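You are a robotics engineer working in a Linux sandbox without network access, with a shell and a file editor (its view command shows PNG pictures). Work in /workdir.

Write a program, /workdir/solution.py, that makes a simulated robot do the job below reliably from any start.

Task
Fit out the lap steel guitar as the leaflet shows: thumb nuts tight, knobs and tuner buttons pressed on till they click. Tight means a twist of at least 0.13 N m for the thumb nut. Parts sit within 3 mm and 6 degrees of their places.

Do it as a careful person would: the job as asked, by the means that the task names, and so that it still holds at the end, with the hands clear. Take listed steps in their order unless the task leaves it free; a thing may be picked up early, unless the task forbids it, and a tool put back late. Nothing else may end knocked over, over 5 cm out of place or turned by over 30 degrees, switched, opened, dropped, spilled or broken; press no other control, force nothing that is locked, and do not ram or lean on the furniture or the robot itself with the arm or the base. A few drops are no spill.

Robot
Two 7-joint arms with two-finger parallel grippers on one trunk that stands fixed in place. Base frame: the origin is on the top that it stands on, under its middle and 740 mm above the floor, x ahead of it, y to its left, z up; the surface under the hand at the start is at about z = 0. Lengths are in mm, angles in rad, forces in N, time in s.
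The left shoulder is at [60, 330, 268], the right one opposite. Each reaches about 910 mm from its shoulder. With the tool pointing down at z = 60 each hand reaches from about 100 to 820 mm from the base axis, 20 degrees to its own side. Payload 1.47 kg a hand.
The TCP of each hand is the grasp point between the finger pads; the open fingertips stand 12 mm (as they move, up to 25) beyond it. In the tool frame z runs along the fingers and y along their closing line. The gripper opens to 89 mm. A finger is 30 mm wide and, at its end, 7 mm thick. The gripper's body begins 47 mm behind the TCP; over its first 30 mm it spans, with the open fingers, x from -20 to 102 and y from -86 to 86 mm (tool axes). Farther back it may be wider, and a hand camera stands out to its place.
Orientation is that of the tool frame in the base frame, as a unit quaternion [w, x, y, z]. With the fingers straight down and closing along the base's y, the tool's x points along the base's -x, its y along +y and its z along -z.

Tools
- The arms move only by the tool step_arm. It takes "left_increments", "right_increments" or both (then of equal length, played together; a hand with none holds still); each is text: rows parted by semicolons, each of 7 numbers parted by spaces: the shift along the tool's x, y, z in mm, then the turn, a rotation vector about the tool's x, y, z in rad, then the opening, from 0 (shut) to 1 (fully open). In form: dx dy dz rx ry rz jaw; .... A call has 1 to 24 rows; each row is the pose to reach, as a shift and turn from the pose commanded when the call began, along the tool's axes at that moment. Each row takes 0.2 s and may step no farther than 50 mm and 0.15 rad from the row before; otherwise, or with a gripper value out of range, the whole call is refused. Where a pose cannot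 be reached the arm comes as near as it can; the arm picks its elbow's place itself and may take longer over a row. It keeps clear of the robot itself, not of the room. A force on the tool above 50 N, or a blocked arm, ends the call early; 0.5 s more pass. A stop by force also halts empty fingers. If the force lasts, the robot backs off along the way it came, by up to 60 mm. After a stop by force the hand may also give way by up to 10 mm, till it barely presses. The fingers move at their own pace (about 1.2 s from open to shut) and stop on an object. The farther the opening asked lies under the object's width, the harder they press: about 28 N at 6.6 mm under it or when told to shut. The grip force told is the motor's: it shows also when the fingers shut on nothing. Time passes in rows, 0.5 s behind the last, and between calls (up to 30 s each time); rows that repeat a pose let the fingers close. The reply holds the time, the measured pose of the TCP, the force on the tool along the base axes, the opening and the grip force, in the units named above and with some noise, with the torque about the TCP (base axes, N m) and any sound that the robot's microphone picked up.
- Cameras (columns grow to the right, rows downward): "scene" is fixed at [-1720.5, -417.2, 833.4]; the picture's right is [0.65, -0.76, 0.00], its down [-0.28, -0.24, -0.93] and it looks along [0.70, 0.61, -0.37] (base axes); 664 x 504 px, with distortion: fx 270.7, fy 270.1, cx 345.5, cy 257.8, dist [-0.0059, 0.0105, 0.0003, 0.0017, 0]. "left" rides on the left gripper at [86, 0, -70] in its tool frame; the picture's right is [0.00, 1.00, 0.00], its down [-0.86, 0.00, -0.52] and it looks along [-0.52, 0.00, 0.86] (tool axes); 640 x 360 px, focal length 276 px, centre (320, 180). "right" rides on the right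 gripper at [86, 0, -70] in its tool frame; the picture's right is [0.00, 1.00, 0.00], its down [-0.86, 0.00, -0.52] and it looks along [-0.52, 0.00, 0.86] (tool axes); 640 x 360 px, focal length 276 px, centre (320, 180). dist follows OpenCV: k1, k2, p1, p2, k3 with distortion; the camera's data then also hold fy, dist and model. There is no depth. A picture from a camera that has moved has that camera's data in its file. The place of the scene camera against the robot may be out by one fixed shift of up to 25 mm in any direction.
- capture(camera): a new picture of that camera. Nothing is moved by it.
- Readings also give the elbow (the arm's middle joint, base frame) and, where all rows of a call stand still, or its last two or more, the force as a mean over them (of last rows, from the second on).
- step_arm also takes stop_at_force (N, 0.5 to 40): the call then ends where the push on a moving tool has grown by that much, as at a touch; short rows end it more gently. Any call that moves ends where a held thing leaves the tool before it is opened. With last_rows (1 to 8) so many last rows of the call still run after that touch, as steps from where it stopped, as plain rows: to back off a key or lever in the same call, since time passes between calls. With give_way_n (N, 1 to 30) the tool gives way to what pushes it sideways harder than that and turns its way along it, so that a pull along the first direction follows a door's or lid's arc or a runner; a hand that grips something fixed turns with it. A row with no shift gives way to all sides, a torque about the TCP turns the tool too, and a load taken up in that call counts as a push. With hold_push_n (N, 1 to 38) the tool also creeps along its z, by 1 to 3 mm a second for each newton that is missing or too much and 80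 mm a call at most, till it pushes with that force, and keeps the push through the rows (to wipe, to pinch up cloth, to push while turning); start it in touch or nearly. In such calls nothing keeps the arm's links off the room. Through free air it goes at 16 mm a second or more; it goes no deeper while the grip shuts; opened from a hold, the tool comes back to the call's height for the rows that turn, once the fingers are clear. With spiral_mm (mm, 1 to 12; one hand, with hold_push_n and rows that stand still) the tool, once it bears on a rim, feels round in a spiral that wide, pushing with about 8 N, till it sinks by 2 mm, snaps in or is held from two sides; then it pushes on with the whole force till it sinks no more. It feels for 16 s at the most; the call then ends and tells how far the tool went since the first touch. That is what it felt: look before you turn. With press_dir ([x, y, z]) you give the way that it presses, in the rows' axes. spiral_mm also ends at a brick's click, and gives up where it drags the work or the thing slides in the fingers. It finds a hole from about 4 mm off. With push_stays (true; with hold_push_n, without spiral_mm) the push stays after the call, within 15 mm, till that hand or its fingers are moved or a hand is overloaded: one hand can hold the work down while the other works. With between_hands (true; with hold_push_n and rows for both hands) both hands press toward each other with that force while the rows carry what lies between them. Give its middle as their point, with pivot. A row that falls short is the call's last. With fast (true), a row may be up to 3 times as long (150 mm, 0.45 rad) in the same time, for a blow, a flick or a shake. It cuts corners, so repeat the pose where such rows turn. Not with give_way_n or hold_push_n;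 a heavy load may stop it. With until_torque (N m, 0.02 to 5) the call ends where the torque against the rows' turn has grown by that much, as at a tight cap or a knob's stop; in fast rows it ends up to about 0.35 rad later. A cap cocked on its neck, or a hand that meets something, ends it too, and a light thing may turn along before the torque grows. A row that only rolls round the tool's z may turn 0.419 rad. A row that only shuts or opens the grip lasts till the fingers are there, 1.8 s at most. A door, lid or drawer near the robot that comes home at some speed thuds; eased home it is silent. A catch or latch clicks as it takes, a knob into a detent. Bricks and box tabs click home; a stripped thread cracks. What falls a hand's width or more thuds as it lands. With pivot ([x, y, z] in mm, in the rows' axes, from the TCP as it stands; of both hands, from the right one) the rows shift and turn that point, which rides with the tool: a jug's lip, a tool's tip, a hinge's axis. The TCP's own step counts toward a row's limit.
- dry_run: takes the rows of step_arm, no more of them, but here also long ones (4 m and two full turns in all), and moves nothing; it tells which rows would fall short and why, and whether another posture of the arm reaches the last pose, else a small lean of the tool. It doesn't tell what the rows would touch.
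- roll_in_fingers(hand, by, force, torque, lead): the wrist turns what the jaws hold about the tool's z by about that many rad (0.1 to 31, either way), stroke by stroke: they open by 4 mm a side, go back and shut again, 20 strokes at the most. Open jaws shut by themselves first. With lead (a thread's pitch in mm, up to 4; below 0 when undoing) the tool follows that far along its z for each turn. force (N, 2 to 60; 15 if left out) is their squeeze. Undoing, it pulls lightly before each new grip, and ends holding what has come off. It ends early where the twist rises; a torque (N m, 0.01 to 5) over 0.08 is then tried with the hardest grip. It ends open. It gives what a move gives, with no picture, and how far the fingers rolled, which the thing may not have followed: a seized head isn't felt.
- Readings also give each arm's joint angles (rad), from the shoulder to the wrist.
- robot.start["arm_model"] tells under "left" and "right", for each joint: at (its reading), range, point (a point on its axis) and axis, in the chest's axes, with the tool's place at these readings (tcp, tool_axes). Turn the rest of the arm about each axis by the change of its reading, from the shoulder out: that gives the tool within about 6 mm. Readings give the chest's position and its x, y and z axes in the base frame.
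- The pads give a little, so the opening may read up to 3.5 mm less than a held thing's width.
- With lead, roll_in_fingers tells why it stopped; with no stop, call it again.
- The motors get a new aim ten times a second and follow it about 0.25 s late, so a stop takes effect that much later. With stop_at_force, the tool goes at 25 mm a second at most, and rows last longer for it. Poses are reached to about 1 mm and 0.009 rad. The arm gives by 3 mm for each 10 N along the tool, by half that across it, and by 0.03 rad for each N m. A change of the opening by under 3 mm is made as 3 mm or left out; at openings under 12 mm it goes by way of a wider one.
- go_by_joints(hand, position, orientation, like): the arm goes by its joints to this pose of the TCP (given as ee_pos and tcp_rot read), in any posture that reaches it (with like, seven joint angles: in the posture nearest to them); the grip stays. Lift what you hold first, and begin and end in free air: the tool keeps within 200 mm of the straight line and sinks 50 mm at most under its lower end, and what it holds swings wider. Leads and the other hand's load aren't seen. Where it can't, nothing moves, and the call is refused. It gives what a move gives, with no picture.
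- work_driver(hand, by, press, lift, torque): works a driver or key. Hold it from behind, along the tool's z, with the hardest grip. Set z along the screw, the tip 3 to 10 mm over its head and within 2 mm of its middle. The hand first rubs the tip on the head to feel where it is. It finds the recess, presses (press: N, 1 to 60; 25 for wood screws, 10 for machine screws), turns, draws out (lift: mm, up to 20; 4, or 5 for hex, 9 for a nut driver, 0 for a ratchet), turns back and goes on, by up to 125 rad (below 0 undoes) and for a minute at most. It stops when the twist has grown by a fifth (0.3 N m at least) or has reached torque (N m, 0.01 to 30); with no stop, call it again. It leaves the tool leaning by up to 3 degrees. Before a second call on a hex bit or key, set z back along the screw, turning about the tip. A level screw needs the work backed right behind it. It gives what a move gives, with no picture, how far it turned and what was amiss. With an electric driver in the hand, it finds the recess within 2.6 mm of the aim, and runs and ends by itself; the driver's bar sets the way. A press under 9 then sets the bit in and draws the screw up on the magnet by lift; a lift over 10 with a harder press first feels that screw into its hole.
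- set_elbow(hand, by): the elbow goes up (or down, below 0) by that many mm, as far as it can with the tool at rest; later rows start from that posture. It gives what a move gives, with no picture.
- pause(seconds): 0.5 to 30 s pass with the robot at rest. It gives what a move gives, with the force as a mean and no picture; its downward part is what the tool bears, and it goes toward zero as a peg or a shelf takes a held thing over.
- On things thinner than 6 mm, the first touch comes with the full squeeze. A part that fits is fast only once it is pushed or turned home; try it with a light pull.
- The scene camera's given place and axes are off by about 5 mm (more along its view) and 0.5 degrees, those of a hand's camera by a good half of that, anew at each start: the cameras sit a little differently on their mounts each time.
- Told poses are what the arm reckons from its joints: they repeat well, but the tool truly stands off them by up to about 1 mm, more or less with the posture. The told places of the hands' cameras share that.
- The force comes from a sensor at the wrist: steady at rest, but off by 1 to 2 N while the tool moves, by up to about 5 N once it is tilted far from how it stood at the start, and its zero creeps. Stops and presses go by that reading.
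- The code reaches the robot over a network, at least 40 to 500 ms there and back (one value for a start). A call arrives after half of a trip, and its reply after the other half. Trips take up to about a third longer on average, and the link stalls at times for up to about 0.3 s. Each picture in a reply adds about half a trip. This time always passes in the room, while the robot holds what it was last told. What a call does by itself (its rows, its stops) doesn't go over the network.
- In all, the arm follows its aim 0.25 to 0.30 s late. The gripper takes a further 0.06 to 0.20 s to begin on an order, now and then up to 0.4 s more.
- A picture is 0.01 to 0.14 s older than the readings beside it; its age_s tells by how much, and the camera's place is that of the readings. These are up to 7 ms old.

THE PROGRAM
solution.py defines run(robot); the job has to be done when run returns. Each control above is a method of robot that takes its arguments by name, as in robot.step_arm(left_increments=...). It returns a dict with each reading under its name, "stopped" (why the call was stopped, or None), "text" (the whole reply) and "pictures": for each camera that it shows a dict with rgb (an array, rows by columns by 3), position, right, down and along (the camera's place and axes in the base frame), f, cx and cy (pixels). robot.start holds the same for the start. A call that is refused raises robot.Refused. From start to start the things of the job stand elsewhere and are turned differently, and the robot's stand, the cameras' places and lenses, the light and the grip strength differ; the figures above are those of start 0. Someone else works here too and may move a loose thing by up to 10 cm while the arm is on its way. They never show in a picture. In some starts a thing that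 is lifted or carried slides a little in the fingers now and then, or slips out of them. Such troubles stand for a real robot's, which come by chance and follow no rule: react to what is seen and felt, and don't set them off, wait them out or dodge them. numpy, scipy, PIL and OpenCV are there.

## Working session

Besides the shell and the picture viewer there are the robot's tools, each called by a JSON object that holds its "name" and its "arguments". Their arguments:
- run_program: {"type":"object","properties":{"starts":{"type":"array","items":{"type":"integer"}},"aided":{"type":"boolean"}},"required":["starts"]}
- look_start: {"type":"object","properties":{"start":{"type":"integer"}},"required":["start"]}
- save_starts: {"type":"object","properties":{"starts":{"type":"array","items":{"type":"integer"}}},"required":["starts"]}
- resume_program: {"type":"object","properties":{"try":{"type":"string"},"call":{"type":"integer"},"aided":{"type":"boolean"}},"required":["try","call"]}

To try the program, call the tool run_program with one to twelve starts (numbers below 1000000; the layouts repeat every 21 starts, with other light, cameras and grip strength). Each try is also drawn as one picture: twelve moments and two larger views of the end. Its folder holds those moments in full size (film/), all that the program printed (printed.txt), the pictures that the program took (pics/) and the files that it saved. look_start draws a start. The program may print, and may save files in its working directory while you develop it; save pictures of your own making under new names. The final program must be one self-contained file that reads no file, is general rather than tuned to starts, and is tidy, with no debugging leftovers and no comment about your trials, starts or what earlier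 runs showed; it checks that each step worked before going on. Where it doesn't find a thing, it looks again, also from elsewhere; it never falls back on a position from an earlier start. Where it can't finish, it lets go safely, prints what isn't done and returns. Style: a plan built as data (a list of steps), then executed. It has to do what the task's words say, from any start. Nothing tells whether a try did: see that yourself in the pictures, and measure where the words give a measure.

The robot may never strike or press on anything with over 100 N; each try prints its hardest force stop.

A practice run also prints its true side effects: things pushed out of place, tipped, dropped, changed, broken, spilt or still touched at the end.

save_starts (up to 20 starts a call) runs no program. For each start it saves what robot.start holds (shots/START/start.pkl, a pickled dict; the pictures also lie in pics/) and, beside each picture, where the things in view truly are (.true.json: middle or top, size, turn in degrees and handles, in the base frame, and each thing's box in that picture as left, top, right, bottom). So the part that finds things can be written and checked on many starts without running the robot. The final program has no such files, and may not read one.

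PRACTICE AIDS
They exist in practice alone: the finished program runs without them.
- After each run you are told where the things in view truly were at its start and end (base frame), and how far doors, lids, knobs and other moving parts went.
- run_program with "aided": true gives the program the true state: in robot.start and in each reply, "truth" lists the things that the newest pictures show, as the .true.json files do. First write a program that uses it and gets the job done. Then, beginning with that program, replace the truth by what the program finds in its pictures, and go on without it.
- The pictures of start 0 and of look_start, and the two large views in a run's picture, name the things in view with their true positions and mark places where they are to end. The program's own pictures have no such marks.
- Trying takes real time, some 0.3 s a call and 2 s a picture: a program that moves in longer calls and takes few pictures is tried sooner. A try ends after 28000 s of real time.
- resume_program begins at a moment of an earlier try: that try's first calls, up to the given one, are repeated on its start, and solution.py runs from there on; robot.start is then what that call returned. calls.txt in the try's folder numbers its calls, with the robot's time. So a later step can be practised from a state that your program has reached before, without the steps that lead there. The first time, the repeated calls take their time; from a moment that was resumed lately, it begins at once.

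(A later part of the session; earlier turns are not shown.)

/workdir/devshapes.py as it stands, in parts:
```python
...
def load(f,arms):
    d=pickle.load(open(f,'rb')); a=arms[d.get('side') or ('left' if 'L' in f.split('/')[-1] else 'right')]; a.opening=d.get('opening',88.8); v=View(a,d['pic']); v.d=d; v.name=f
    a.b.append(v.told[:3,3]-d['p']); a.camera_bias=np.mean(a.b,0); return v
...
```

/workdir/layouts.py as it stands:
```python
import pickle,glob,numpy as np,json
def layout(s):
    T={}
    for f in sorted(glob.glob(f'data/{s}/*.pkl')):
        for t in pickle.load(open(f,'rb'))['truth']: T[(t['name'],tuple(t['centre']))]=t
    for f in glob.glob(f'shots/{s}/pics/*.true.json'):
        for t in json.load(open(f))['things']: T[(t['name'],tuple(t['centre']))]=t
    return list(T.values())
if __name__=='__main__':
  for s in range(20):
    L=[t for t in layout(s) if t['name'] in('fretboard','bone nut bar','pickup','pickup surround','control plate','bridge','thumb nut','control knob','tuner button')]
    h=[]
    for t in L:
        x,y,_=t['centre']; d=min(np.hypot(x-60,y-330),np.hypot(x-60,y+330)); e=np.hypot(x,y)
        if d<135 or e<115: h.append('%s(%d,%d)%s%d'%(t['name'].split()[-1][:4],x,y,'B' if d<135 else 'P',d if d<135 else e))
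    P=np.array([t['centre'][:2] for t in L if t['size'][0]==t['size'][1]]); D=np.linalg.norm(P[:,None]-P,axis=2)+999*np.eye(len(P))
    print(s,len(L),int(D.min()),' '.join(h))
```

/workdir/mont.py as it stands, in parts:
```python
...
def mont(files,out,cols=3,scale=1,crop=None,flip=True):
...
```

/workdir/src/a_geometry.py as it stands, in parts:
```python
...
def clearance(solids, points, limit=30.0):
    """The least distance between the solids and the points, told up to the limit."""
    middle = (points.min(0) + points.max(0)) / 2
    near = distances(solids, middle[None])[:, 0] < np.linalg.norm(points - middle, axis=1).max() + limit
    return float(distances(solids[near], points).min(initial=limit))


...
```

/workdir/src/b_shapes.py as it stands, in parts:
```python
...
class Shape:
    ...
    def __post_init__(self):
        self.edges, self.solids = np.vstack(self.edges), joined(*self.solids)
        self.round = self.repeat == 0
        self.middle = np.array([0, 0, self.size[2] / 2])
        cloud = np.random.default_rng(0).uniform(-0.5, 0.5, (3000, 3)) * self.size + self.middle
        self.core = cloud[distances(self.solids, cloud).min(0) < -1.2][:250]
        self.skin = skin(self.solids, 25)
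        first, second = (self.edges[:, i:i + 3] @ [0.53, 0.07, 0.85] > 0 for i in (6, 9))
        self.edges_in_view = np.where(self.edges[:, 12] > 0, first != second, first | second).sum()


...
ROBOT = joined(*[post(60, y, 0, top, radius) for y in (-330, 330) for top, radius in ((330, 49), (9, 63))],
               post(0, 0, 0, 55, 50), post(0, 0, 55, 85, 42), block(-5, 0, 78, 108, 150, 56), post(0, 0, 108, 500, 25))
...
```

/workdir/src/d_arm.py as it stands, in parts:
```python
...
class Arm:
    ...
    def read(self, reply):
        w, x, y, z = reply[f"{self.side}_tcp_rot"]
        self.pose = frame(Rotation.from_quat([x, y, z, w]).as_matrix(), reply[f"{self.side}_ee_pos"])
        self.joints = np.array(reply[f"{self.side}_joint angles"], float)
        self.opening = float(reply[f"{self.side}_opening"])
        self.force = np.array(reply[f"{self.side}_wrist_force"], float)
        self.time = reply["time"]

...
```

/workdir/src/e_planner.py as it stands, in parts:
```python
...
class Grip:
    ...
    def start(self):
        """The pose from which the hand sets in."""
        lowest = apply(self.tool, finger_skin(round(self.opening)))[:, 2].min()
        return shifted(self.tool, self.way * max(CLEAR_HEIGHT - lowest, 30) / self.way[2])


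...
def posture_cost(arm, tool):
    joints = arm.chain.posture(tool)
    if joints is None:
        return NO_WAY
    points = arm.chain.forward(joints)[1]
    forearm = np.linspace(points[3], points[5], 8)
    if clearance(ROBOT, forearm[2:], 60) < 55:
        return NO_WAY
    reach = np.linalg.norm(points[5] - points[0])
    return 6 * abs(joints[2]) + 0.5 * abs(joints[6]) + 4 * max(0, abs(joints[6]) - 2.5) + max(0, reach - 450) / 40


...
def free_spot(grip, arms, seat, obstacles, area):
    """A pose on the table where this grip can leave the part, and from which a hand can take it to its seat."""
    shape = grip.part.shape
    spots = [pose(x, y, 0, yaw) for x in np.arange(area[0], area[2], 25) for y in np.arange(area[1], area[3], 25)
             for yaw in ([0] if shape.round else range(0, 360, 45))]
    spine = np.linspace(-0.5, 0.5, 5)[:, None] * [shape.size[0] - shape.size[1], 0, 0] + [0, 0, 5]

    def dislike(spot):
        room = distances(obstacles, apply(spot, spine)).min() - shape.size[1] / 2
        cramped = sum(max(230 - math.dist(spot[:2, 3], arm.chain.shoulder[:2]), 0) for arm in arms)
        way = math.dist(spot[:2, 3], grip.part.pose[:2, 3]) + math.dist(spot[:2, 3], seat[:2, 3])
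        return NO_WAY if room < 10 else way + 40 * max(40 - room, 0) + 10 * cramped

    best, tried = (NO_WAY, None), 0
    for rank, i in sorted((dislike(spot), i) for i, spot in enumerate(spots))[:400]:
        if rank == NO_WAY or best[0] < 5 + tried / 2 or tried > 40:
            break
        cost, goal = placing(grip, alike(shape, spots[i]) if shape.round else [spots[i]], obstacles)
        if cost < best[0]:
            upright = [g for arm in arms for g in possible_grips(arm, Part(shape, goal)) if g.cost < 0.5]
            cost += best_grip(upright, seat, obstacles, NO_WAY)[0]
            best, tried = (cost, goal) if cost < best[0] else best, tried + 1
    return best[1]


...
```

```bash
cd /workdir; cat off.py; cat t_det.py; cat t_plan.py; cat lib0.py; cat solution.py | head -80
```

```text
# offline helpers
import numpy as np,pickle,glob,time,os,sys
exec(''.join(open(f).read() for f in sorted(glob.glob('src/[a-f]_*.py'))))
np.set_printoptions(suppress=True,precision=2,linewidth=170)
from layouts import layout
SH={s.name:s for s in(FRETBOARD,SURROUND,PICKUP,BRIDGE,PLATE,NUT_BAR,KNOB,THUMB_NUT,BUTTON)}
CAL=pickle.load(open('cal.pkl','rb'))
class Stub:
    def __init__(s,side): s.side=side; s.opening=88.8; s.camera_bias=np.zeros(3); s.mount=CAMERA.copy(); s.table_colour=np.float32([.28,.38,4.77]); s.b=[]
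def load(f,arms):
    d=pickle.load(open(f,'rb')); a=arms[d.get('side') or ('left' if 'L' in f.split('/')[-1] else 'right')]; a.opening=d.get('opening',88.8); v=View(a,d['pic']); v.d=d; v.name=f
    return v
def views_of(s,files):
    arms={k:Stub(k) for k in('left','right')}
    for k,a in arms.items(): a.mount,a.camera_bias,a.table_colour=CAL[s][1][k]
    return [load(f,arms) for f in files]
def truepose(t):
    yaw=t['yaw']+(90 if t['size'][1]>t['size'][0] else 0)+(180 if t['name']=='fretboard' else 0)
    return pose(*t['centre'][:2],t['foot_top_z'][0],yaw)
def draw(v,items,S=3,others=joined()):
    im=cv2.resize(v.d['pic']['rgb'][:,:,::-1],None,fx=S,fy=S,interpolation=cv2.INTER_CUBIC); im=(255*(im/255)**.75).astype('u1')
    for sh,T in items:
        for u in v.project(v.visible(moved(T,sh.edges),others)[:,:3]): cv2.circle(im,tuple(np.int32((u+.5)*S)),int(S>1),(0,255,0),-1)
    return im
from off import *
SURE=0.05; good={n:[] for n in SH}; bad={n:[] for n in SH}
for s in range(20):
    V=views_of(s,sorted(glob.glob(f'data/{s}/top*.pkl'))); L=layout(s); O=joined(ROBOT,placed(CAL[s][0],joined(BODY.solids,KEEP_OUT[1:]))); t0=time.time(); out=[]
    for n,sh in SH.items():
        tr=[truepose(t) for t in L if t['name']==n]; F=find(sh,V,O,(20,-560,420,620),[pose(z=0 if sh.stand is None else 12)],len(tr)+1)
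        for i,f in enumerate(F):
            e=[np.linalg.norm(f.pose[:2,3]-T[:2,3]) for T in tr]; T=tr[np.argmin(e)]; a=0 if sh.round else (yaw_of(f.pose)-yaw_of(T)+sh.repeat/2)%sh.repeat-sh.repeat/2
            ok=min(e)<2.5 and abs(a)<3; (good if ok else bad)[n].append((f.score,min(e),abs(a)))
            if ok!=(i<len(tr)) or (ok and f.score<.35) or(not ok and f.score>.42): out.append('%s#%d %s e%.1f a%.1f f%.2f s%.2f c%.2f'%(n,i,f.pose[:2,3].round(),min(e),a,f.fit,f.share,f.colour))
        if len(F)<len(tr): out.append(n+' missing')
        O=joined(O,*[placed(f.pose,joined(sh.solids,*([] if sh.stand is None else [placed(pose(z=-12),sh.stand)]))) for f in F[:len(tr)]])
    print(s,'%.1fs'%(time.time()-t0),out,flush=True)
for n in SH: g=np.array(good[n]); print(n,len(g),'score',np.percentile(g[:,0],[0,10,50]),'err',np.percentile(g[:,1],[50,100]),g[:,2].max().round(1),'bad',np.sort([b[0] for b in bad[n]])[-3:])
from off import *
import types
SEQ=[(FRETBOARD,pose(0,32.5,40,90)),(NUT_BAR,pose(0,245,32)),(PICKUP,pose(0,-273,26)),(PLATE,pose(64,-247,40,90)),(SURROUND,pose(0,-273,40)),(BRIDGE,pose(0,-337,40))]+[(THUMB_NUT,pose(x,y,52)) for x,y in STUDS]+[(KNOB,pose(x,y,45)) for x,y in POTS]+[(BUTTON,pose(x,y,49)) for x,y in TUNERS]
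for s in map(int,sys.argv[1:]) if sys.argv[1:] else range(20):
    rob=types.SimpleNamespace(start=pickle.load(open(f'shots/{s}/start.pkl','rb'))); arms=[Arm(rob,k) for k in('left','right')]
    B=CAL[s][0]; parts=[Part(SH[t['name']],truepose(t)) for t in layout(s) if t['name'] in SH]
    fixed=joined(ROBOT,placed(B,joined(BODY.solids,BACKDROP)),placed(B@pose(-42,515,0,8),BYSTANDERS[0].solids),placed(B@pose(-42,-525),BYSTANDERS[1].solids),*[placed(shifted(p.pose,-12*UP),p.shape.stand) for p in parts if p.shape.stand is not None]); done=[]; out=[]; t0=time.time()
    obs=lambda w:joined(fixed,*[p.solids for p in parts+done if p is not w])
    for sh,seat in SEQ:
        seat=B@seat
        for k in range(2):
            c,g,goal=min((best_grip([g for a in arms for g in possible_grips(a,p)],seat,obs(p),12 if sh.round else 25) for p in parts if p.shape is sh),key=lambda r:r[0],default=(NO_WAY,None,None))
            if g is None: out.append('**%s NONE'%sh.name); break
            txt='%s:%s%.0f'%(sh.name.split()[-1][:4],g.arm.side[0],c)+(' L%d'%g.lean if g.lean else '')+(' end' if g.width!=sh.size[1] else '')+(' o%d'%(g.hold@pose(z=fingertip(g.width)))[0,3] if not sh.round and g.cost>.1 else '')+(' n' if g.opening<min(88,g.width+15) else '')
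            if goal is not None: out.append(txt); parts.remove(g.part); done.append(Part(sh,goal)); break
            T=free_spot(g,arms,seat,obs(g.part),(100,-400,340,400)); out.append(txt+' ->'+('**NOSPOT' if T is None else '(%d,%d)'%tuple(T[:2,3])))
            if T is None: break
            g.part.pose=T
    print(s,'%.0fs'%(time.time()-t0),' | '.join(out),flush=True)
import numpy as np, cv2, json, pickle, math, time
from scipy.spatial.transform import Rotation as Rot
np.set_printoptions(suppress=True,precision=2,linewidth=170)
def quat_R(q): return Rot.from_quat([q[1],q[2],q[3],q[0]]).as_matrix()
def R_quat(R):
    q=Rot.from_matrix(R).as_quat(); return [float(q[3]),float(q[0]),float(q[1]),float(q[2])]
DOWN=np.diag([-1.,1.,-1.])
def rot(i,a):
    c,s=math.cos(a),math.sin(a)
    return np.array([[[1,0,0],[0,c,-s],[0,s,c]],[[c,0,s],[0,1,0],[-s,0,c]],[[c,-s,0],[s,c,0],[0,0,1]]][i],float)
def Rz(a): return rot(2,math.radians(a))
def Ry(a): return rot(1,math.radians(a))
def Rx(a): return rot(0,math.radians(a))
def ori(yaw=0,tilt=0): return Rz(yaw)@Ry(tilt)@DOWN
def lean(az,ang): return Rot.from_rotvec(math.radians(ang)*np.array([-math.sin(math.radians(az)),math.cos(math.radians(az)),0])).as_matrix()
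SGN={'left':-1,'right':1}
LINK=np.array([[0,0,0],[0,0,0],[0,0,293],[52.5,0,0],[-77.5,0,342.5],[0,0,0],[-76,0,97],[0,0,149.8]],float)
LO=np.array([-3.054,-2.024,-3.054,-0.052,-3.054,-1.658,-3.054]); HI=np.array([3.054,2.059,3.054,3.159,3.054,3.106,3.054])
def fk(side,q):
    s=SGN[side]; p=np.array([60.,-330*s,268.]); R=np.eye(3); P=[];A=[];Rs=[]
    for i in range(7):
        p=p+R@LINK[i]; P.append(p)
        A.append(R[:,1] if i%2 else s*R[:,2]); R=R@(rot(1,q[i]) if i%2 else rot(2,s*q[i])); Rs.append(R)
    return p+R@LINK[7],R@np.diag([-1.,-1,1]),np.array(P),np.array(A),Rs
def ik(side,p,R,q0,fix=None,it=40):
    q=np.array(q0,float)
    for _ in range(it):
        t,T,P,A,_r=fk(side,q)
        e=np.r_[(p-t)/300,Rot.from_matrix(R@T.T).as_rotvec()]
        if np.abs(e).max()<1e-4: return q
        J=np.vstack([np.cross(A,t-P).T/300,A.T])
        if fix is not None: J[:,fix]=0
        d=J.T@np.linalg.solve(J@J.T+1e-3*np.eye(6),e); q+=d*min(1,0.5/np.abs(d).max())
    return None
def posture(side,p,R,q3=0.):
    s=SGN[side]; p=np.array(p,float); w=p-247*R[:,2]; az=math.atan2(w[1]+330*s,w[0]-60)
    q7=(s*(az-math.atan2(R[1,0],R[0,0]))+math.pi)%(2*math.pi)-math.pi
    q=ik(side,p,R,[s*az-q3*0.8,-0.2,q3,2.2,0,1.1,q7],fix=2)
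    if q is None: return None
    q=(q+math.pi)%(2*math.pi)-math.pi
    return q if (q>LO).all() and (q<HI).all() else None
class Budget(Exception): pass
class Bot:
    def __init__(s,robot,calls=600,secs=900):
        s.robot=robot; s.r=robot.start; s.n=0; s.calls=calls; s.end=time.time()+secs
    def call(s,name,**kw):
        s.n+=1
        if s.n>s.calls or time.time()>s.end: raise Budget()
        r=getattr(s.robot,name)(**kw)
        if 'left_ee_pos' in r: s.r=r
        return r
def short(r): return ' | '.join(l for l in r['text'].split('\n') if not l.split(':')[0].startswith(('left_','right_','chest','time')) and 'allow a turn' not in l and 'head pan' not in l)
class Arm:
    def __init__(s,bot,side):
        s.bot,s.side=bot,side; s.jaw=1.0; s.cp,s.cR=s.p,s.R
    def g(s,k): return np.array(s.bot.r[s.side+'_'+k],float)
    p=property(lambda s:s.g('ee_pos')); R=property(lambda s:quat_R(s.g('tcp_rot'))); q=property(lambda s:s.g('joint angles'))
    def text(s,poses):
        return ';'.join(' '.join('%.4f'%v for v in [*(s.cR.T@(np.array(p)-s.cp)),*Rot.from_matrix(s.cR.T@R).as_rotvec(),j]) for p,R,j in poses)
    def rows(s,poses,**kw):
        r=s.bot.call('step_arm',**{s.side+'_increments':s.text(poses)},**kw); s.jaw=poses[-1][2]
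        if r['stopped'] or 'out of reach' in r['text'] or 'hold_push_n' in kw: s.cp,s.cR=s.p,s.R
        else: s.cp,s.cR=np.array(poses[-1][0],float),poses[-1][1]
        return r
    def move(s,p,R=None,jaw=None,step=40,hold=0,**kw):
        jaw=s.jaw if jaw is None else jaw; R=s.cR if R is None else R
        d=np.array(p,float)-s.cp; w=Rot.from_matrix(s.cR.T@R).as_rotvec()
        n=max(1,math.ceil(max(np.linalg.norm(d)/step,np.linalg.norm(w)/0.14)))
        poses=[(s.cp+d*i/n,s.cR@Rot.from_rotvec(w*i/n).as_matrix(),jaw) for i in range(1,n+1)]
        poses+=poses[-1:]*hold
        for i in range(0,len(poses),24):
            r=s.rows(poses[i:i+24],**kw)
            if r['stopped'] or 'out of reach' in r['text']:
                if 'changed by as much' not in r['text']: print('move:',short(r)[:200])
                break
        return r
    def go(s,p,R,q3=0.):
        q=posture(s.side,p,R,q3); kw={} if q is None else {'like':[float(v) for v in q]}
        try: r=s.bot.call('go_by_joints',hand=s.side,position=[float(v) for v in p],orientation=R_quat(R),**kw)
        except s.bot.robot.Refused as e: print('go refused',s.side,p,q,e); return None
        s.cp,s.cR=np.array(p,float),R
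        if q is None or np.abs(q-s.q).max()>0.15 or short(r): print('go',s.side,np.array(p),q,s.q,short(r))
        return r
    def dry(s,poses):
        return s.bot.call('dry_run',**{s.side+'_increments':s.text(poses)})['text']
    def snap(s,name=None):
        r=s.bot.call('capture',camera=s.side); pic=r['pictures'][s.side]
        if name:
            pickle.dump({'pic':pic,'truth':r.get('truth'),'p':s.p,'R':s.R,'q':s.q,'side':s.side,'opening':float(s.g('opening'))},open(name+'.pkl','wb'))
            cv2.imwrite(name+'.png',pic['rgb'][:,:,::-1])
        return r
import numpy as np, cv2, json, pickle, math, time
from scipy.spatial.transform import Rotation as Rot
np.set_printoptions(suppress=True,precision=2,linewidth=170)
def quat_R(q): return Rot.from_quat([q[1],q[2],q[3],q[0]]).as_matrix()
def R_quat(R):
    q=Rot.from_matrix(R).as_quat(); return [float(q[3]),float(q[0]),float(q[1]),float(q[2])]
DOWN=np.diag([-1.,1.,-1.])
def rot(i,a):
    c,s=math.cos(a),math.sin(a)
    return np.array([[[1,0,0],[0,c,-s],[0,s,c]],[[c,0,s],[0,1,0],[-s,0,c]],[[c,-s,0],[s,c,0],[0,0,1]]][i],float)
def Rz(a): return rot(2,math.radians(a))
def Ry(a): return rot(1,math.radians(a))
def Rx(a): return rot(0,math.radians(a))
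def ori(yaw=0,tilt=0): return Rz(yaw)@Ry(tilt)@DOWN
def lean(az,ang): return Rot.from_rotvec(math.radians(ang)*np.array([-math.sin(math.radians(az)),math.cos(math.radians(az)),0])).as_matrix()
SGN={'left':-1,'right':1}
LINK=np.array([[0,0,0],[0,0,0],[0,0,293],[52.5,0,0],[-77.5,0,342.5],[0,0,0],[-76,0,97],[0,0,149.8]],float)
LO=np.array([-3.054,-2.024,-3.054,-0.052,-3.054,-1.658,-3.054]); HI=np.array([3.054,2.059,3.054,3.159,3.054,3.106,3.054])
def fk(side,q):
    s=SGN[side]; p=np.array([60.,-330*s,268.]); R=np.eye(3); P=[];A=[];Rs=[]
    for i in range(7):
        p=p+R@LINK[i]; P.append(p)
        A.append(R[:,1] if i%2 else s*R[:,2]); R=R@(rot(1,q[i]) if i%2 else rot(2,s*q[i])); Rs.append(R)
    return p+R@LINK[7],R@np.diag([-1.,-1,1]),np.array(P),np.array(A),Rs
def ik(side,p,R,q0,fix=None,it=40):
    q=np.array(q0,float)
    for _ in range(it):
        t,T,P,A,_r=fk(side,q)
        e=np.r_[(p-t)/300,Rot.from_matrix(R@T.T).as_rotvec()]
        if np.abs(e).max()<1e-4: return q
        J=np.vstack([np.cross(A,t-P).T/300,A.T])
        if fix is not None: J[:,fix]=0
        d=J.T@np.linalg.solve(J@J.T+1e-3*np.eye(6),e); q+=d*min(1,0.5/np.abs(d).max())
    return None
def posture(side,p,R,q3=0.):
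    s=SGN[side]; p=np.array(p,float); w=p-247*R[:,2]; az=math.atan2(w[1]+330*s,w[0]-60)
    q7=(s*(az-math.atan2(R[1,0],R[0,0]))+math.pi)%(2*math.pi)-math.pi
    q=ik(side,p,R,[s*az-q3*0.8,-0.2,q3,2.2,0,1.1,q7],fix=2)
    if q is None: return None
    q=(q+math.pi)%(2*math.pi)-math.pi
    return q if (q>LO).all() and (q<HI).all() else None
class Budget(Exception): pass
class Bot:
    def __init__(s,robot,calls=600,secs=900):
        s.robot=robot; s.r=robot.start; s.n=0; s.calls=calls; s.end=time.time()+secs
    def call(s,name,**kw):
        s.n+=1
        if s.n>s.calls or time.time()>s.end: raise Budget()
        r=getattr(s.robot,name)(**kw)
        if 'left_ee_pos' in r: s.r=r
        return r
def short(r): return ' | '.join(l for l in r['text'].split('\n') if not l.split(':')[0].startswith(('left_','right_','chest','time')) and 'allow a turn' not in l and 'head pan' not in l)
class Arm:
    def __init__(s,bot,side):
        s.bot,s.side=bot,side; s.jaw=1.0; s.cp,s.cR=s.p,s.R
    def g(s,k): return np.array(s.bot.r[s.side+'_'+k],float)
    p=property(lambda s:s.g('ee_pos')); R=property(lambda s:quat_R(s.g('tcp_rot'))); q=property(lambda s:s.g('joint angles'))
    def text(s,poses):
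        return ';'.join(' '.join('%.4f'%v for v in [*(s.cR.T@(np.array(p)-s.cp)),*Rot.from_matrix(s.cR.T@R).as_rotvec(),j]) for p,R,j in poses)
    def rows(s,poses,**kw):
        r=s.bot.call('step_arm',**{s.side+'_increments':s.text(poses)},**kw); s.jaw=poses[-1][2]
        if r['stopped'] or 'out of reach' in r['text'] or 'hold_push_n' in kw: s.cp,s.cR=s.p,s.R
        else: s.cp,s.cR=np.array(poses[-1][0],float),poses[-1][1]
        return r
    def move(s,p,R=None,jaw=None,step=40,hold=0,**kw):
        jaw=s.jaw if jaw is None else jaw; R=s.cR if R is None else R
        d=np.array(p,float)-s.cp; w=Rot.from_matrix(s.cR.T@R).as_rotvec()
        n=max(1,math.ceil(max(np.linalg.norm(d)/step,np.linalg.norm(w)/0.14)))
        poses=[(s.cp+d*i/n,s.cR@Rot.from_rotvec(w*i/n).as_matrix(),jaw) for i in range(1,n+1)]
        poses+=poses[-1:]*hold
        for i in range(0,len(poses),24):
            r=s.rows(poses[i:i+24],**kw)
            if r['stopped'] or 'out of reach' in r['text']:
                if 'changed by as much' not in r['text']: print('move:',short(r)[:200])
                break
        return r
    def go(s,p,R,q3=0.):
        q=posture(s.side,p,R,q3); kw={} if q is None else {'like':[float(v) for v in q]}
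        try: r=s.bot.call('go_by_joints',hand=s.side,position=[float(v) for v in p],orientation=R_quat(R),**kw)
        except s.bot.robot.Refused as e: print('go refused',s.side,p,q,e); return None
```

View /workdir/start0/pics/000_scene.png

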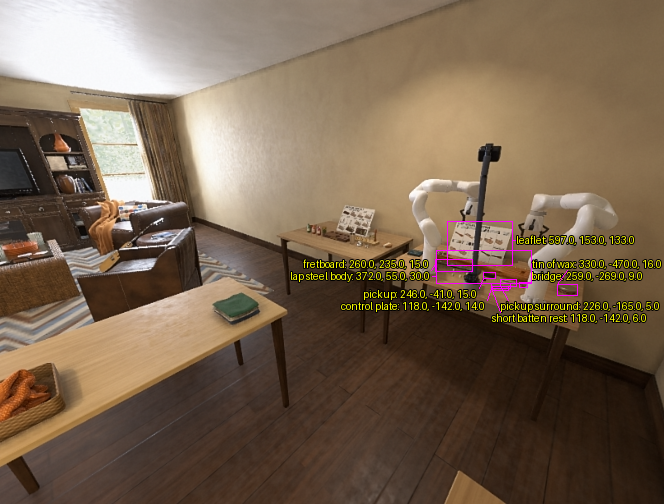

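```bash
cd /workdir; ls data/0 data/19; cat mont.py; cat layouts.py; ls runs; cat runs/020_start0/printed.txt | head -60; ls runs/020_start0 runs/020_start0/pics | head -60
```

```text
data/0:
calL0.pkl
calL0.png
calL1.pkl
calL1.png
calL2.pkl
calL2.png
calR0.pkl
calR0.png
calR1.pkl
calR1.png
calR2.pkl
calR2.png
calls.txt
film
film.png
pics
printed.txt
solution.py
topL0.pkl
topL0.png
topL1.pkl
topL1.png
topL2.pkl
topL2.png
topR0.pkl
topR0.png
topR1.pkl
topR1.png
topR2.pkl
topR2.png

data/19:
calL0.pkl
calL0.png
calL1.pkl
calL1.png
calL2.pkl
calL2.png
calR0.pkl
calR0.png
calR1.pkl
calR1.png
calR2.pkl
calR2.png
calls.txt
film
film.png
pics
printed.txt
solution.py
topL0.pkl
topL0.png
topL1.pkl
topL1.png
topL2.pkl
topL2.png
topR0.pkl
topR0.png
topR1.pkl
topR1.png
topR2.pkl
topR2.png
import cv2,numpy as np,sys
def mont(files,out,cols=3,scale=1,crop=None,flip=True):
    a=[]
    for f in files:
        im=cv2.imread(f)
        if crop: im=im[crop[1]:crop[3],crop[0]:crop[2]]
        if flip: im=np.ascontiguousarray(im[::-1,::-1])
        im=cv2.resize(im,None,fx=scale,fy=scale,interpolation=cv2.INTER_CUBIC)
        cv2.putText(im,f.split('/')[-1][:-4],(3,im.shape[0]-5),0,0.5,(0,255,255),1)
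        a.append(im)
    while len(a)%cols: a.append(np.zeros_like(a[0]))
    cv2.imwrite(out,np.vstack([np.hstack(a[i:i+cols]) for i in range(0,len(a),cols)]))
import pickle,glob,numpy as np,json
def layout(s):
    T={}
    for f in sorted(glob.glob(f'data/{s}/*.pkl')):
        for t in pickle.load(open(f,'rb'))['truth']: T[(t['name'],tuple(t['centre']))]=t
    for f in glob.glob(f'shots/{s}/pics/*.true.json'):
        for t in json.load(open(f))['things']: T[(t['name'],tuple(t['centre']))]=t
    return list(T.values())
if __name__=='__main__':
  for s in range(20):
    L=[t for t in layout(s) if t['name'] in('fretboard','bone nut bar','pickup','pickup surround','control plate','bridge','thumb nut','control knob','tuner button')]
    h=[]
    for t in L:
        x,y,_=t['centre']; d=min(np.hypot(x-60,y-330),np.hypot(x-60,y+330)); e=np.hypot(x,y)
        if d<135 or e<115: h.append('%s(%d,%d)%s%d'%(t['name'].split()[-1][:4],x,y,'B' if d<135 else 'P',d if d<135 else e))
    P=np.array([t['centre'][:2] for t in L if t['size'][0]==t['size'][1]]); D=np.linalg.norm(P[:,None]-P,axis=2)+999*np.eye(len(P))
    print(s,len(L),int(D.min()),' '.join(h))
002_start1
003_start0
004_start0
005_start10
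005_start17
005_start19
005_start3
005_start7
006_start3
007_start3
008_start0
008_start1
008_start2
008_start3
008_start4
008_start5
009_start10
009_start11
009_start4
009_start5
009_start6
009_start7
009_start8
009_start9
010_start12
010_start13
010_start14
010_start15
010_start16
010_start17
010_start18
010_start19
011_start0
012_start0
013_start0
014_start0
015_start0
016_start0
017_start0
018_start0
019_start0
020_start0
bri shut t 17.7 p [ 264.3 -266.8   36.7] F [-1.5  4.1 16.6] Tz 0.19 op 38.1 | 
move: stops so far: 1, the hardest at 50 N | stopped in row 3 (right hand): the force on the tool passed its limit at 50 N (the readings are from after the stop); the commanded pose is now the measured one
bri touch bottom=79.7 t 26.7 p [ 372.1 -281.7   96.6] F [-0.5  0.4  0.5] Tz 0.01 op 38.1 | stops so far: 1, the hardest at 50 N | stopped in row 3 (right hand): touch
bri spiral bottom=79.6 t 44.2 p [ 374.  -281.6   96.5] F [-3.7  1.1  8.4] Tz 0.02 op 38.1 | the right tool went since the first touch: [0.9, -0.3, 0.0] | stops so far: 1, the hardest at 50 N
    [([372.0, 55.0, 30.0], -90.0, 0, [0.0, 60.0])]
go right [ 251.72 -231.07  122.02] [ 0.49 -0.53  0.    2.82 -0.01  1.11 -0.03] [ 0.47 -0.53  0.01  2.82 -0.01  1.11 -0.04] stops so far: 1, the hardest at 50 N
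n1 shut t 57.6 p [ 218.  -250.6   29.9] F [0.  0.4 0.2] Tz 0.02 op 16.8 | stops so far: 1, the hardest at 50 N
go right [195.59 -96.77 130.11] [ 0.96 -0.35  0.    2.66  0.13  1.07  0.36] [ 0.93 -0.35  0.03  2.66  0.14  1.07  0.35] stops so far: 1, the hardest at 50 N
n1 down -0.4 t 66.3 p [195.6 -97.2  29.7] F [-0.3  0.4  0.6] Tz 0.03 op 16.8 | stops so far: 1, the hardest at 50 N | stopped in row 8 (right hand): touch
    [([189.0, -101.0, 7.0], -82.0, 0, [0.0, 14.0]), ([372.0, 55.0, 30.0], -90.0, 0, [0.0, 60.0])]
go right [ 190.   -100.    131.96] [ 1.06 -0.61  0.    2.87  0.    0.88  1.06] [ 1.04 -0.61  0.02  2.88  0.01  0.88  1.05] stops so far: 1, the hardest at 50 N
nut shut t 79.2 p [190.3 -99.9  33.4] F [0.  0.6 0.3] Tz 0.0 op 17.6 | stops so far: 1, the hardest at 50 N
go right [ 342. -282.  130.] [ 0.17 -0.5   0.    2.81  0.    0.83  0.17] [ 0.17 -0.51  0.    2.81  0.    0.83  0.17] stops so far: 1, the hardest at 50 N
nut touch bottom=58.3 t 88.0 p [ 341.9 -281.8   90.3] F [0.  0.6 0.1] Tz -0.12 op 16.8 | stops so far: 1, the hardest at 50 N | stopped in row 5 (right hand): touch
nut roll t 149.8 p [ 342.1 -282.1   88.4] F [-0.1  0.6  0. ] Tz 0.0 op 25.9 | stops so far: 1, the hardest at 50 N | fingers rolled: 19.024 | strokes: 7
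nut roll t 228.4 p [ 341.9 -282.3   85.3] F [-0.3  0.4 -0.4] Tz 0.01 op 25.9 | stops so far: 1, the hardest at 50 N | fingers rolled: 18.099 | strokes: 8 | stopped: the twist at the wrist rose to the torque asked for
    [([342.0, -282.0, 59.0], -73.0, 0, [52.0, 66.0]), ([372.0, 55.0, 30.0], -90.0, 0, [0.0, 60.0])]
go right [ 258.69 -314.    122.02] [ 0.08 -0.6   0.    2.87 -0.    1.14 -0.  ] [ 0.09 -0.6  -0.01  2.86 -0.01  1.14  0.  ] stops so far: 1, the hardest at 50 N
n2 shut t 242.7 p [ 219.4 -317.3   30.1] F [-0.2  0.8  0.1] Tz 0.03 op 17.9 | stops so far: 1, the hardest at 50 N
go right [196.44 -99.44 130.11] [ 0.9  -0.41  0.    2.72  0.22  1.03  0.68] [ 0.88 -0.41  0.02  2.72  0.23  1.03  0.67] stops so far: 1, the hardest at 50 N
n2 down -0.1 t 251.7 p [196.9 -99.3  30. ] F [-0.5  0.2  0.4] Tz 0.02 op 17.9 | stops so far: 1, the hardest at 50 N | stopped in row 9 (right hand): touch
    [([190.0, -100.0, 7.0], -128.0, 0, [0.0, 14.0]), ([372.0, 55.0, 30.0], -90.0, 0, [0.0, 60.0])]
go right [ 190.   -100.    130.96] [ 1.06 -0.61  0.    2.88  0.    0.87  1.06] [ 1.04 -0.61  0.01  2.88  0.01  0.88  1.05] stops so far: 1, the hardest at 50 N
nut2 shut t 263.9 p [ 190.4 -100.1   31.1] F [-0.5  0.6  0. ] Tz 0.01 op 17.6 | stops so far: 1, the hardest at 50 N
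go right [ 403. -282.  130.] [ 0.14 -0.27  0.    2.62  0.    0.78  0.14] [ 0.14 -0.27  0.    2.62  0.    0.78  0.14] stops so far: 1, the hardest at 50 N
nut2 touch bottom=58.7 t 273.0 p [ 402.7 -282.3   89.7] F [-0.7  0.1  0.1] Tz 0.02 op 16.8 | stops so far: 1, the hardest at 50 N | stopped in row 5 (right hand): touch
nut2 roll t 334.5 p [ 402.9 -282.    86.5] F [-0.1  0.4  0. ] Tz 0.01 op 25.9 | stops so far: 1, the hardest at 50 N | fingers rolled: 18.326 | strokes: 7
nut2 roll t 394.5 p [ 402.8 -282.1   83.2] F [-0.3  0.6  0. ] Tz 0.01 op 25.9 | stops so far: 1, the hardest at 50 N | fingers rolled: 15.708 | strokes: 6
nut2 roll t 438.4 p [ 403.  -282.    81.6] F [-0.1  0.8  0. ] Tz 0.01 op 25.9 | stops so far: 1, the hardest at 50 N | fingers rolled: 6.336 | strokes: 5 | stopped: the twist at the wrist rose to the torque asked for
    [([402.0, -282.0, 59.0], 95.0, 0, [52.0, 66.0]), ([372.0, 55.0, 30.0], -90.0, 0, [0.0, 60.0])]
go right [ 118.   -142.    137.23] [ 1.27 -1.01  0.    3.05  0.    1.11  2.42] [ 1.23 -1.02  0.06  3.05  0.05  1.11  2.38] stops so far: 1, the hardest at 50 N
plate shut t 453.8 p [ 117.9 -141.8   37. ] F [-0.3  1.1  0.1] Tz 0.02 op 28.0 | stops so far: 1, the hardest at 50 N
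go right [ 436. -192.  130.] [ 0.35 -0.08  0.    2.44  0.    0.78  1.92] [ 0.38 -0.09 -0.02  2.44 -0.    0.78  1.92] stops so far: 1, the hardest at 50 N
plate touch bottom=28.0 t 465.9 p [ 436.5 -192.5   65.2] F [0.  0.7 0.4] Tz 0.0 op 28.0 | stops so far: 1, the hardest at 50 N | stopped in row 15 (right hand): touch
    [([436.0, -192.0, 42.0], -90.0, 0, [40.0, 44.0]), ([372.0, 55.0, 30.0], -90.0, 0, [0.0, 60.0])]
go right [172.   26.  132.9] [ 1.27 -0.18  0.    2.53  0.    0.79  1.27] [ 1.23 -0.18  0.04  2.53  0.01  0.79  1.26] stops so far: 1, the hardest at 50 N
knob shut t 478.4 p [171.7  25.9  32.3] F [-0.2  0.2  0. ] Tz 0.01 op 22.7 | stops so far: 1, the hardest at 50 N
go right [ 436. -162.  130.] [ 0.42 -0.05  0.    2.4   0.    0.79  0.42] [ 0.52 -0.05 -0.1   2.4  -0.01  0.79  0.42] stops so far: 1, the hardest at 50 N
knob touch bottom=45.6 t 488.5 p [ 436.1 -161.9   78.5] F [-0.2  0.3  0.8] Tz 0.01 op 22.7 | stops so far: 1, the hardest at 50 N | stopped in row 11 (right hand): touch
knob top=63.7 t 495.2 p [ 436.  -161.8   88.7] F [-0.3  0.8  0.6] Tz 0.01 op 0.0 | stops so far: 1, the hardest at 50 N | stopped in row 6 (right hand): touch
knob push top=63.7 t 496.5 p [ 435.9 -161.5   88.7] F [0.3 0.4 3.3] Tz 0.01 op 0.0 | stops so far: 1, the hardest at 50 N
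     cmd-p [-0.77 -0.1  -2.2 ]
knob push top=63.6 t 497.8 p [ 436.1 -161.5   88.6] F [-1.9  0.   7.7] Tz 0.01 op 0.0 | stops so far: 1, the hardest at 50 N
     cmd-p [-0.9 -0.  -4.3]
knob push top=63.5 t 499.1 p [ 436.3 -161.5   88.5] F [-3.6 -2.  12.3] Tz 0.0 op 0.0 | stops so far: 1, the hardest at 50 N
     cmd-p [-1.58 -0.   -6.4 ]
knob push top=63.4 t 500.4 p [ 436.2 -161.5   88.4] F [-5.1 -2.2 17.9] Tz 0.0 op 0.0 | stops so far: 1, the hardest at 50 N
     cmd-p [-2.38 -0.5  -8.5 ]
knob push top=63.3 t 501.7 p [ 436.  -161.5   88.3] F [-2.9 -2.2 19.9] Tz 0.01 op 0.0 | stops so far: 1, the hardest at 50 N
     cmd-p [ -3.45  -1.05 -10.6 ]
knob push top=62.3 t 503.0 p [ 435.9 -161.7   87.3] F [-4.  -3.1 22.6] Tz 0.03 op 0.0 | heard: snap | stops so far: 1, the hardest at 50 N
     cmd-p [ -4.07  -1.4  -11.8 ]
    [([436.0, -162.0, 54.0], -96.0, 0, [45.0, 63.0]), ([372.0, 55.0, 30.0], -90.0, 0, [0.0, 60.0])]
runs/020_start0:
bri0.pkl
bri0.png
bri1.pkl
bri1.png
bri2.pkl
bri2.png
bri4.pkl
bri4.png
calls.txt
film
film.png
knob0.pkl
knob0.png
knob1.pkl
knob1.png
knob2.pkl
knob2.png
knob4.pkl
knob4.png
n10.pkl
n10.png
n11.pkl
n11.png
n14.pkl
n14.png
n20.pkl
n20.png
n21.pkl
n21.png
n24.pkl
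n24.png
nut0.pkl
nut0.png
nut1.pkl
nut1.png
nut2.pkl
nut2.png
nut20.pkl
nut20.png
nut21.pkl
nut21.png
nut22.pkl
nut22.png
nut24.pkl
nut24.png
nut2r0.pkl
nut2r0.png
nut2r1.pkl
nut2r1.png
nut2r2.pkl
nut2r2.png
nut4.pkl
nut4.png
nutr0.pkl
nutr0.png
nutr1.pkl
nutr1.png
pics
plate0.pkl
```

```bash
cd /workdir; python3 -c "
from mont import mont
mont([f'data/19/top{a}{i}.png' for a in 'LR' for i in range(3)],'v/m.png',3,0.75)
"; cat runs/020_start0/calls.txt | head -30; python3 -c "
import pickle
d=pickle.load(open('data/19/topL0.pkl','rb')); print(d['truth'][:3])
s=pickle.load(open('shots/19/start.pkl','rb')); print(s.keys()); print(s['text'][:1500])
"
```

```text
1 3.6 s go_by_joints
2 7.5 s go_by_joints
3 9.8 s go_by_joints
4 10.3 s dry_run
5 12.2 s step_arm
6 12.6 s capture
7 14.8 s step_arm
8 17.7 s step_arm
9 18.1 s capture
10 20.4 s step_arm
11 23.3 s go_by_joints
12 24.8 s step_arm
13 25.1 s capture
14 26.7 s step_arm
15 44.2 s step_arm
16 46.5 s step_arm
17 47.7 s step_arm
18 48.1 s capture
19 50.9 s go_by_joints
20 51.3 s dry_run
21 53.2 s step_arm
22 53.6 s capture
23 56.1 s step_arm
24 57.6 s step_arm
25 58.0 s capture
26 60.5 s step_arm
27 62.3 s go_by_joints
28 63.8 s step_arm
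29 66.3 s step_arm
30 67.8 s step_arm
[{'name': 'fretboard', 'centre': [260.0, 35.0, 15.0], 'size': [410.0, 58.0, 6.0], 'yaw': -90.0, 'tilt': 0, 'foot_top_z': [12.0, 18.0]}, {'name': 'bone nut bar', 'centre': [173.0, -124.0, 12.0], 'size': [8.0, 58.0, 23.0], 'yaw': 18.0, 'tilt': 0, 'foot_top_z': [0.0, 23.0]}, {'name': 'pickup', 'centre': [254.0, -226.0, 15.0], 'size': [22.0, 70.0, 29.0], 'yaw': -11.0, 'tilt': 0, 'foot_top_z': [0.0, 29.0]}]
dict_keys(['stopped', 'text', 'time', 'left_ee_pos', 'left_tcp_rot', 'left_wrist_force', 'left_ft_torque', 'left_opening', 'left_grip_force', 'left_joint angles', 'left_elbow', 'right_ee_pos', 'right_tcp_rot', 'right_wrist_force', 'right_ft_torque', 'right_opening', 'right_grip_force', 'right_joint angles', 'right_elbow', 'chest position', 'chest axes', 'head pan, tilt', 'pictures', 'arm_model'])
time: 0.0
left_ee_pos: [462.1, -28.6, 267.4]
left_tcp_rot: [0.0, 0.0, 1.0, 0.0]
left_wrist_force: [0.0, 0.0, 0.0]
left_ft_torque: [0.0, 0.0, 0.0]
left_opening: 88.8
left_grip_force: 0.0
left_joint angles: [0.525, 0.216, 0.227, 1.665, -0.051, 1.265, -2.377]
left_elbow: [152.0, 262.9, 542.9]
right_ee_pos: [361.3, -511.2, 360.2]
right_tcp_rot: [0.0, -0.001, 1.0, -0.001]
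right_wrist_force: [0.0, 0.0, 0.0]
right_ft_torque: [0.0, 0.0, 0.0]
right_opening: 88.8
right_grip_force: 0.1
right_joint angles: [-1.0, -0.457, 0.347, 2.07, 0.15, 1.504, 2.443]
right_elbow: [29.0, -249.1, 553.0]
chest position: [-0.2, 0.1, 268.0]
chest axes: [[1.0, 0.0, 0.0], [0.0, 1.0, 0.0], [0.0, 0.0, 1.0]]
head pan, tilt: [-0.225, 1.131]
```

View /workdir/v/m.png

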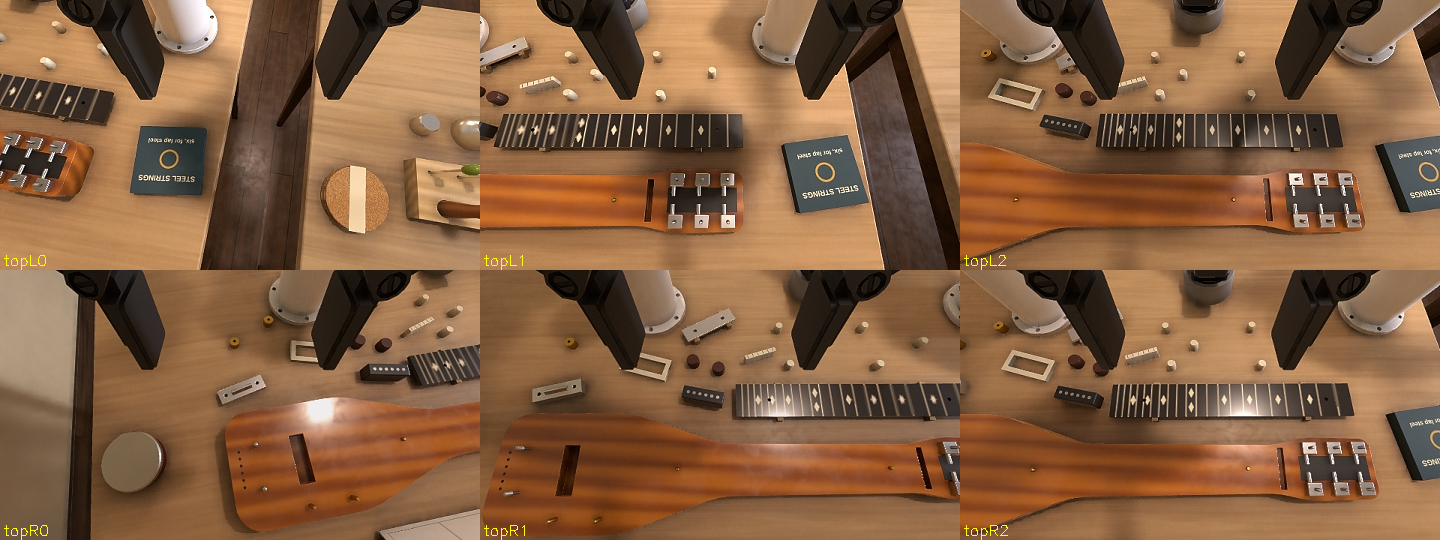

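```bash
cd /workdir; python3 - <<'E'
import re
p='src/e_planner.py'; s=open(p).read()
s=s.replace("""    if clearance(ROBOT, forearm[2:], 60) < 55:
""","""    if clearance(ROBOT[np.abs(ROBOT[:, 10] - points[0, 1]) > 100], forearm[2:], 60) < 55:
""")
s=s.replace("max(230 - math.dist(spot[:2, 3], arm.chain.shoulder[:2]), 0)","max(240 - math.dist(spot[:2, 3], arm.chain.shoulder[:2]), 0)")
s=s.replace("or tried > 40:","or tried > 80:")
open(p,'w').write(s)
p='src/b_shapes.py'; s=open(p).read()
s=s.replace("""        self.edges_in_view = np.where(self.edges[:, 12] > 0, first != second, first | second).sum()
""","""        facing = np.where(self.edges[:, 12] > 0, first != second, first | second)
        self.edges_in_view = facing.sum() * min(1, 200 / max(self.size))
""")
open(p,'w').write(s)
E
time python3 t_plan.py 19 0 1 2 3 2>&1 | cut -c1-420
```

```text
19 11s fret:r1 | bar:l0 | pick:r1 | plat:r21 L20 o-25 | surr:r15 L30 o2 | brid:r1 | nut:r14 L15 ->(275,-225) | nut:r0 | nut:r16 L35 ->(275,-225) | nut:r0 | knob:l13 ->(275,-200) | knob:r0 | knob:r14 L15 ->(275,-200) | knob:r0 | butt:l0 | butt:l0 | butt:l0 | butt:l0 | butt:l0 | butt:r1
0 14s fret:l1 | bar:l6 end o0 | pick:r0 | plat:l5 o-10 | surr:r1 | brid:r9 L10 end o0 | nut:l7 | nut:r14 L15 ->(300,-375) | nut:r0 | knob:r0 | knob:r1 | butt:l0 | butt:l1 | butt:r12 ->(150,100) | butt:l1 | butt:r12 ->(175,100) | butt:l0 | butt:l15 L25 ->(175,100) | butt:l1 | butt:l16 L35 ->(175,100) | butt:l1
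1 15s fret:l1 | bar:l0 | pick:r1 | plat:r3 o10 | surr:r1 | brid:r8 L20 o6 | nut:r0 | nut:l12 ->(225,-150) | nut:r0 | knob:r0 | knob:r1 | butt:r12 ->(175,100) | butt:l0 | butt:r12 ->(150,100) | butt:l1 | butt:r12 ->(175,100) | butt:l1 | butt:l14 L15 ->(150,100) | butt:l0 | butt:l15 L25 ->(175,100) | butt:l1 | butt:l15 L25 ->(175,100) | butt:l1
2 13s fret:l1 | bar:l6 end o0 | pick:r0 | plat:l6 o-10 | surr:r1 | brid:r7 L20 o-6 | nut:l6 | nut:r15 L25 ->(300,-375) | nut:r0 | knob:r0 | knob:r1 | butt:l0 | butt:r12 ->(175,100) | butt:l1 | butt:l14 L15 ->(175,100) | butt:l1 | butt:l14 L15 ->(150,100) | butt:l0 | butt:l15 L25 ->(175,100) | butt:l1 | butt:l15 L25 ->(150,100) | butt:l1
3 16s fret:r5 | bar:l0 | pick:r1 | plat:l3 o-10 | surr:r4 o8 | brid:l10 end o0 | nut:l2 | nut:r16 L35 ->(300,-325) | nut:r0 | knob:l15 L25 ->(175,-50) | knob:r0 | knob:r15 L25 ->(150,-25) | knob:r1 | butt:l1 | butt:r13 ->(150,100) | butt:l0 | butt:l14 L15 ->(150,100) | butt:l1 | butt:l15 L25 ->(200,100) | butt:l0 | butt:l15 L25 ->(150,100) | butt:l0 | butt:l16 L35 ->(175,100) | butt:l0
real	1m10.160s
user	1m10.171s
sys	0m0.083s
```

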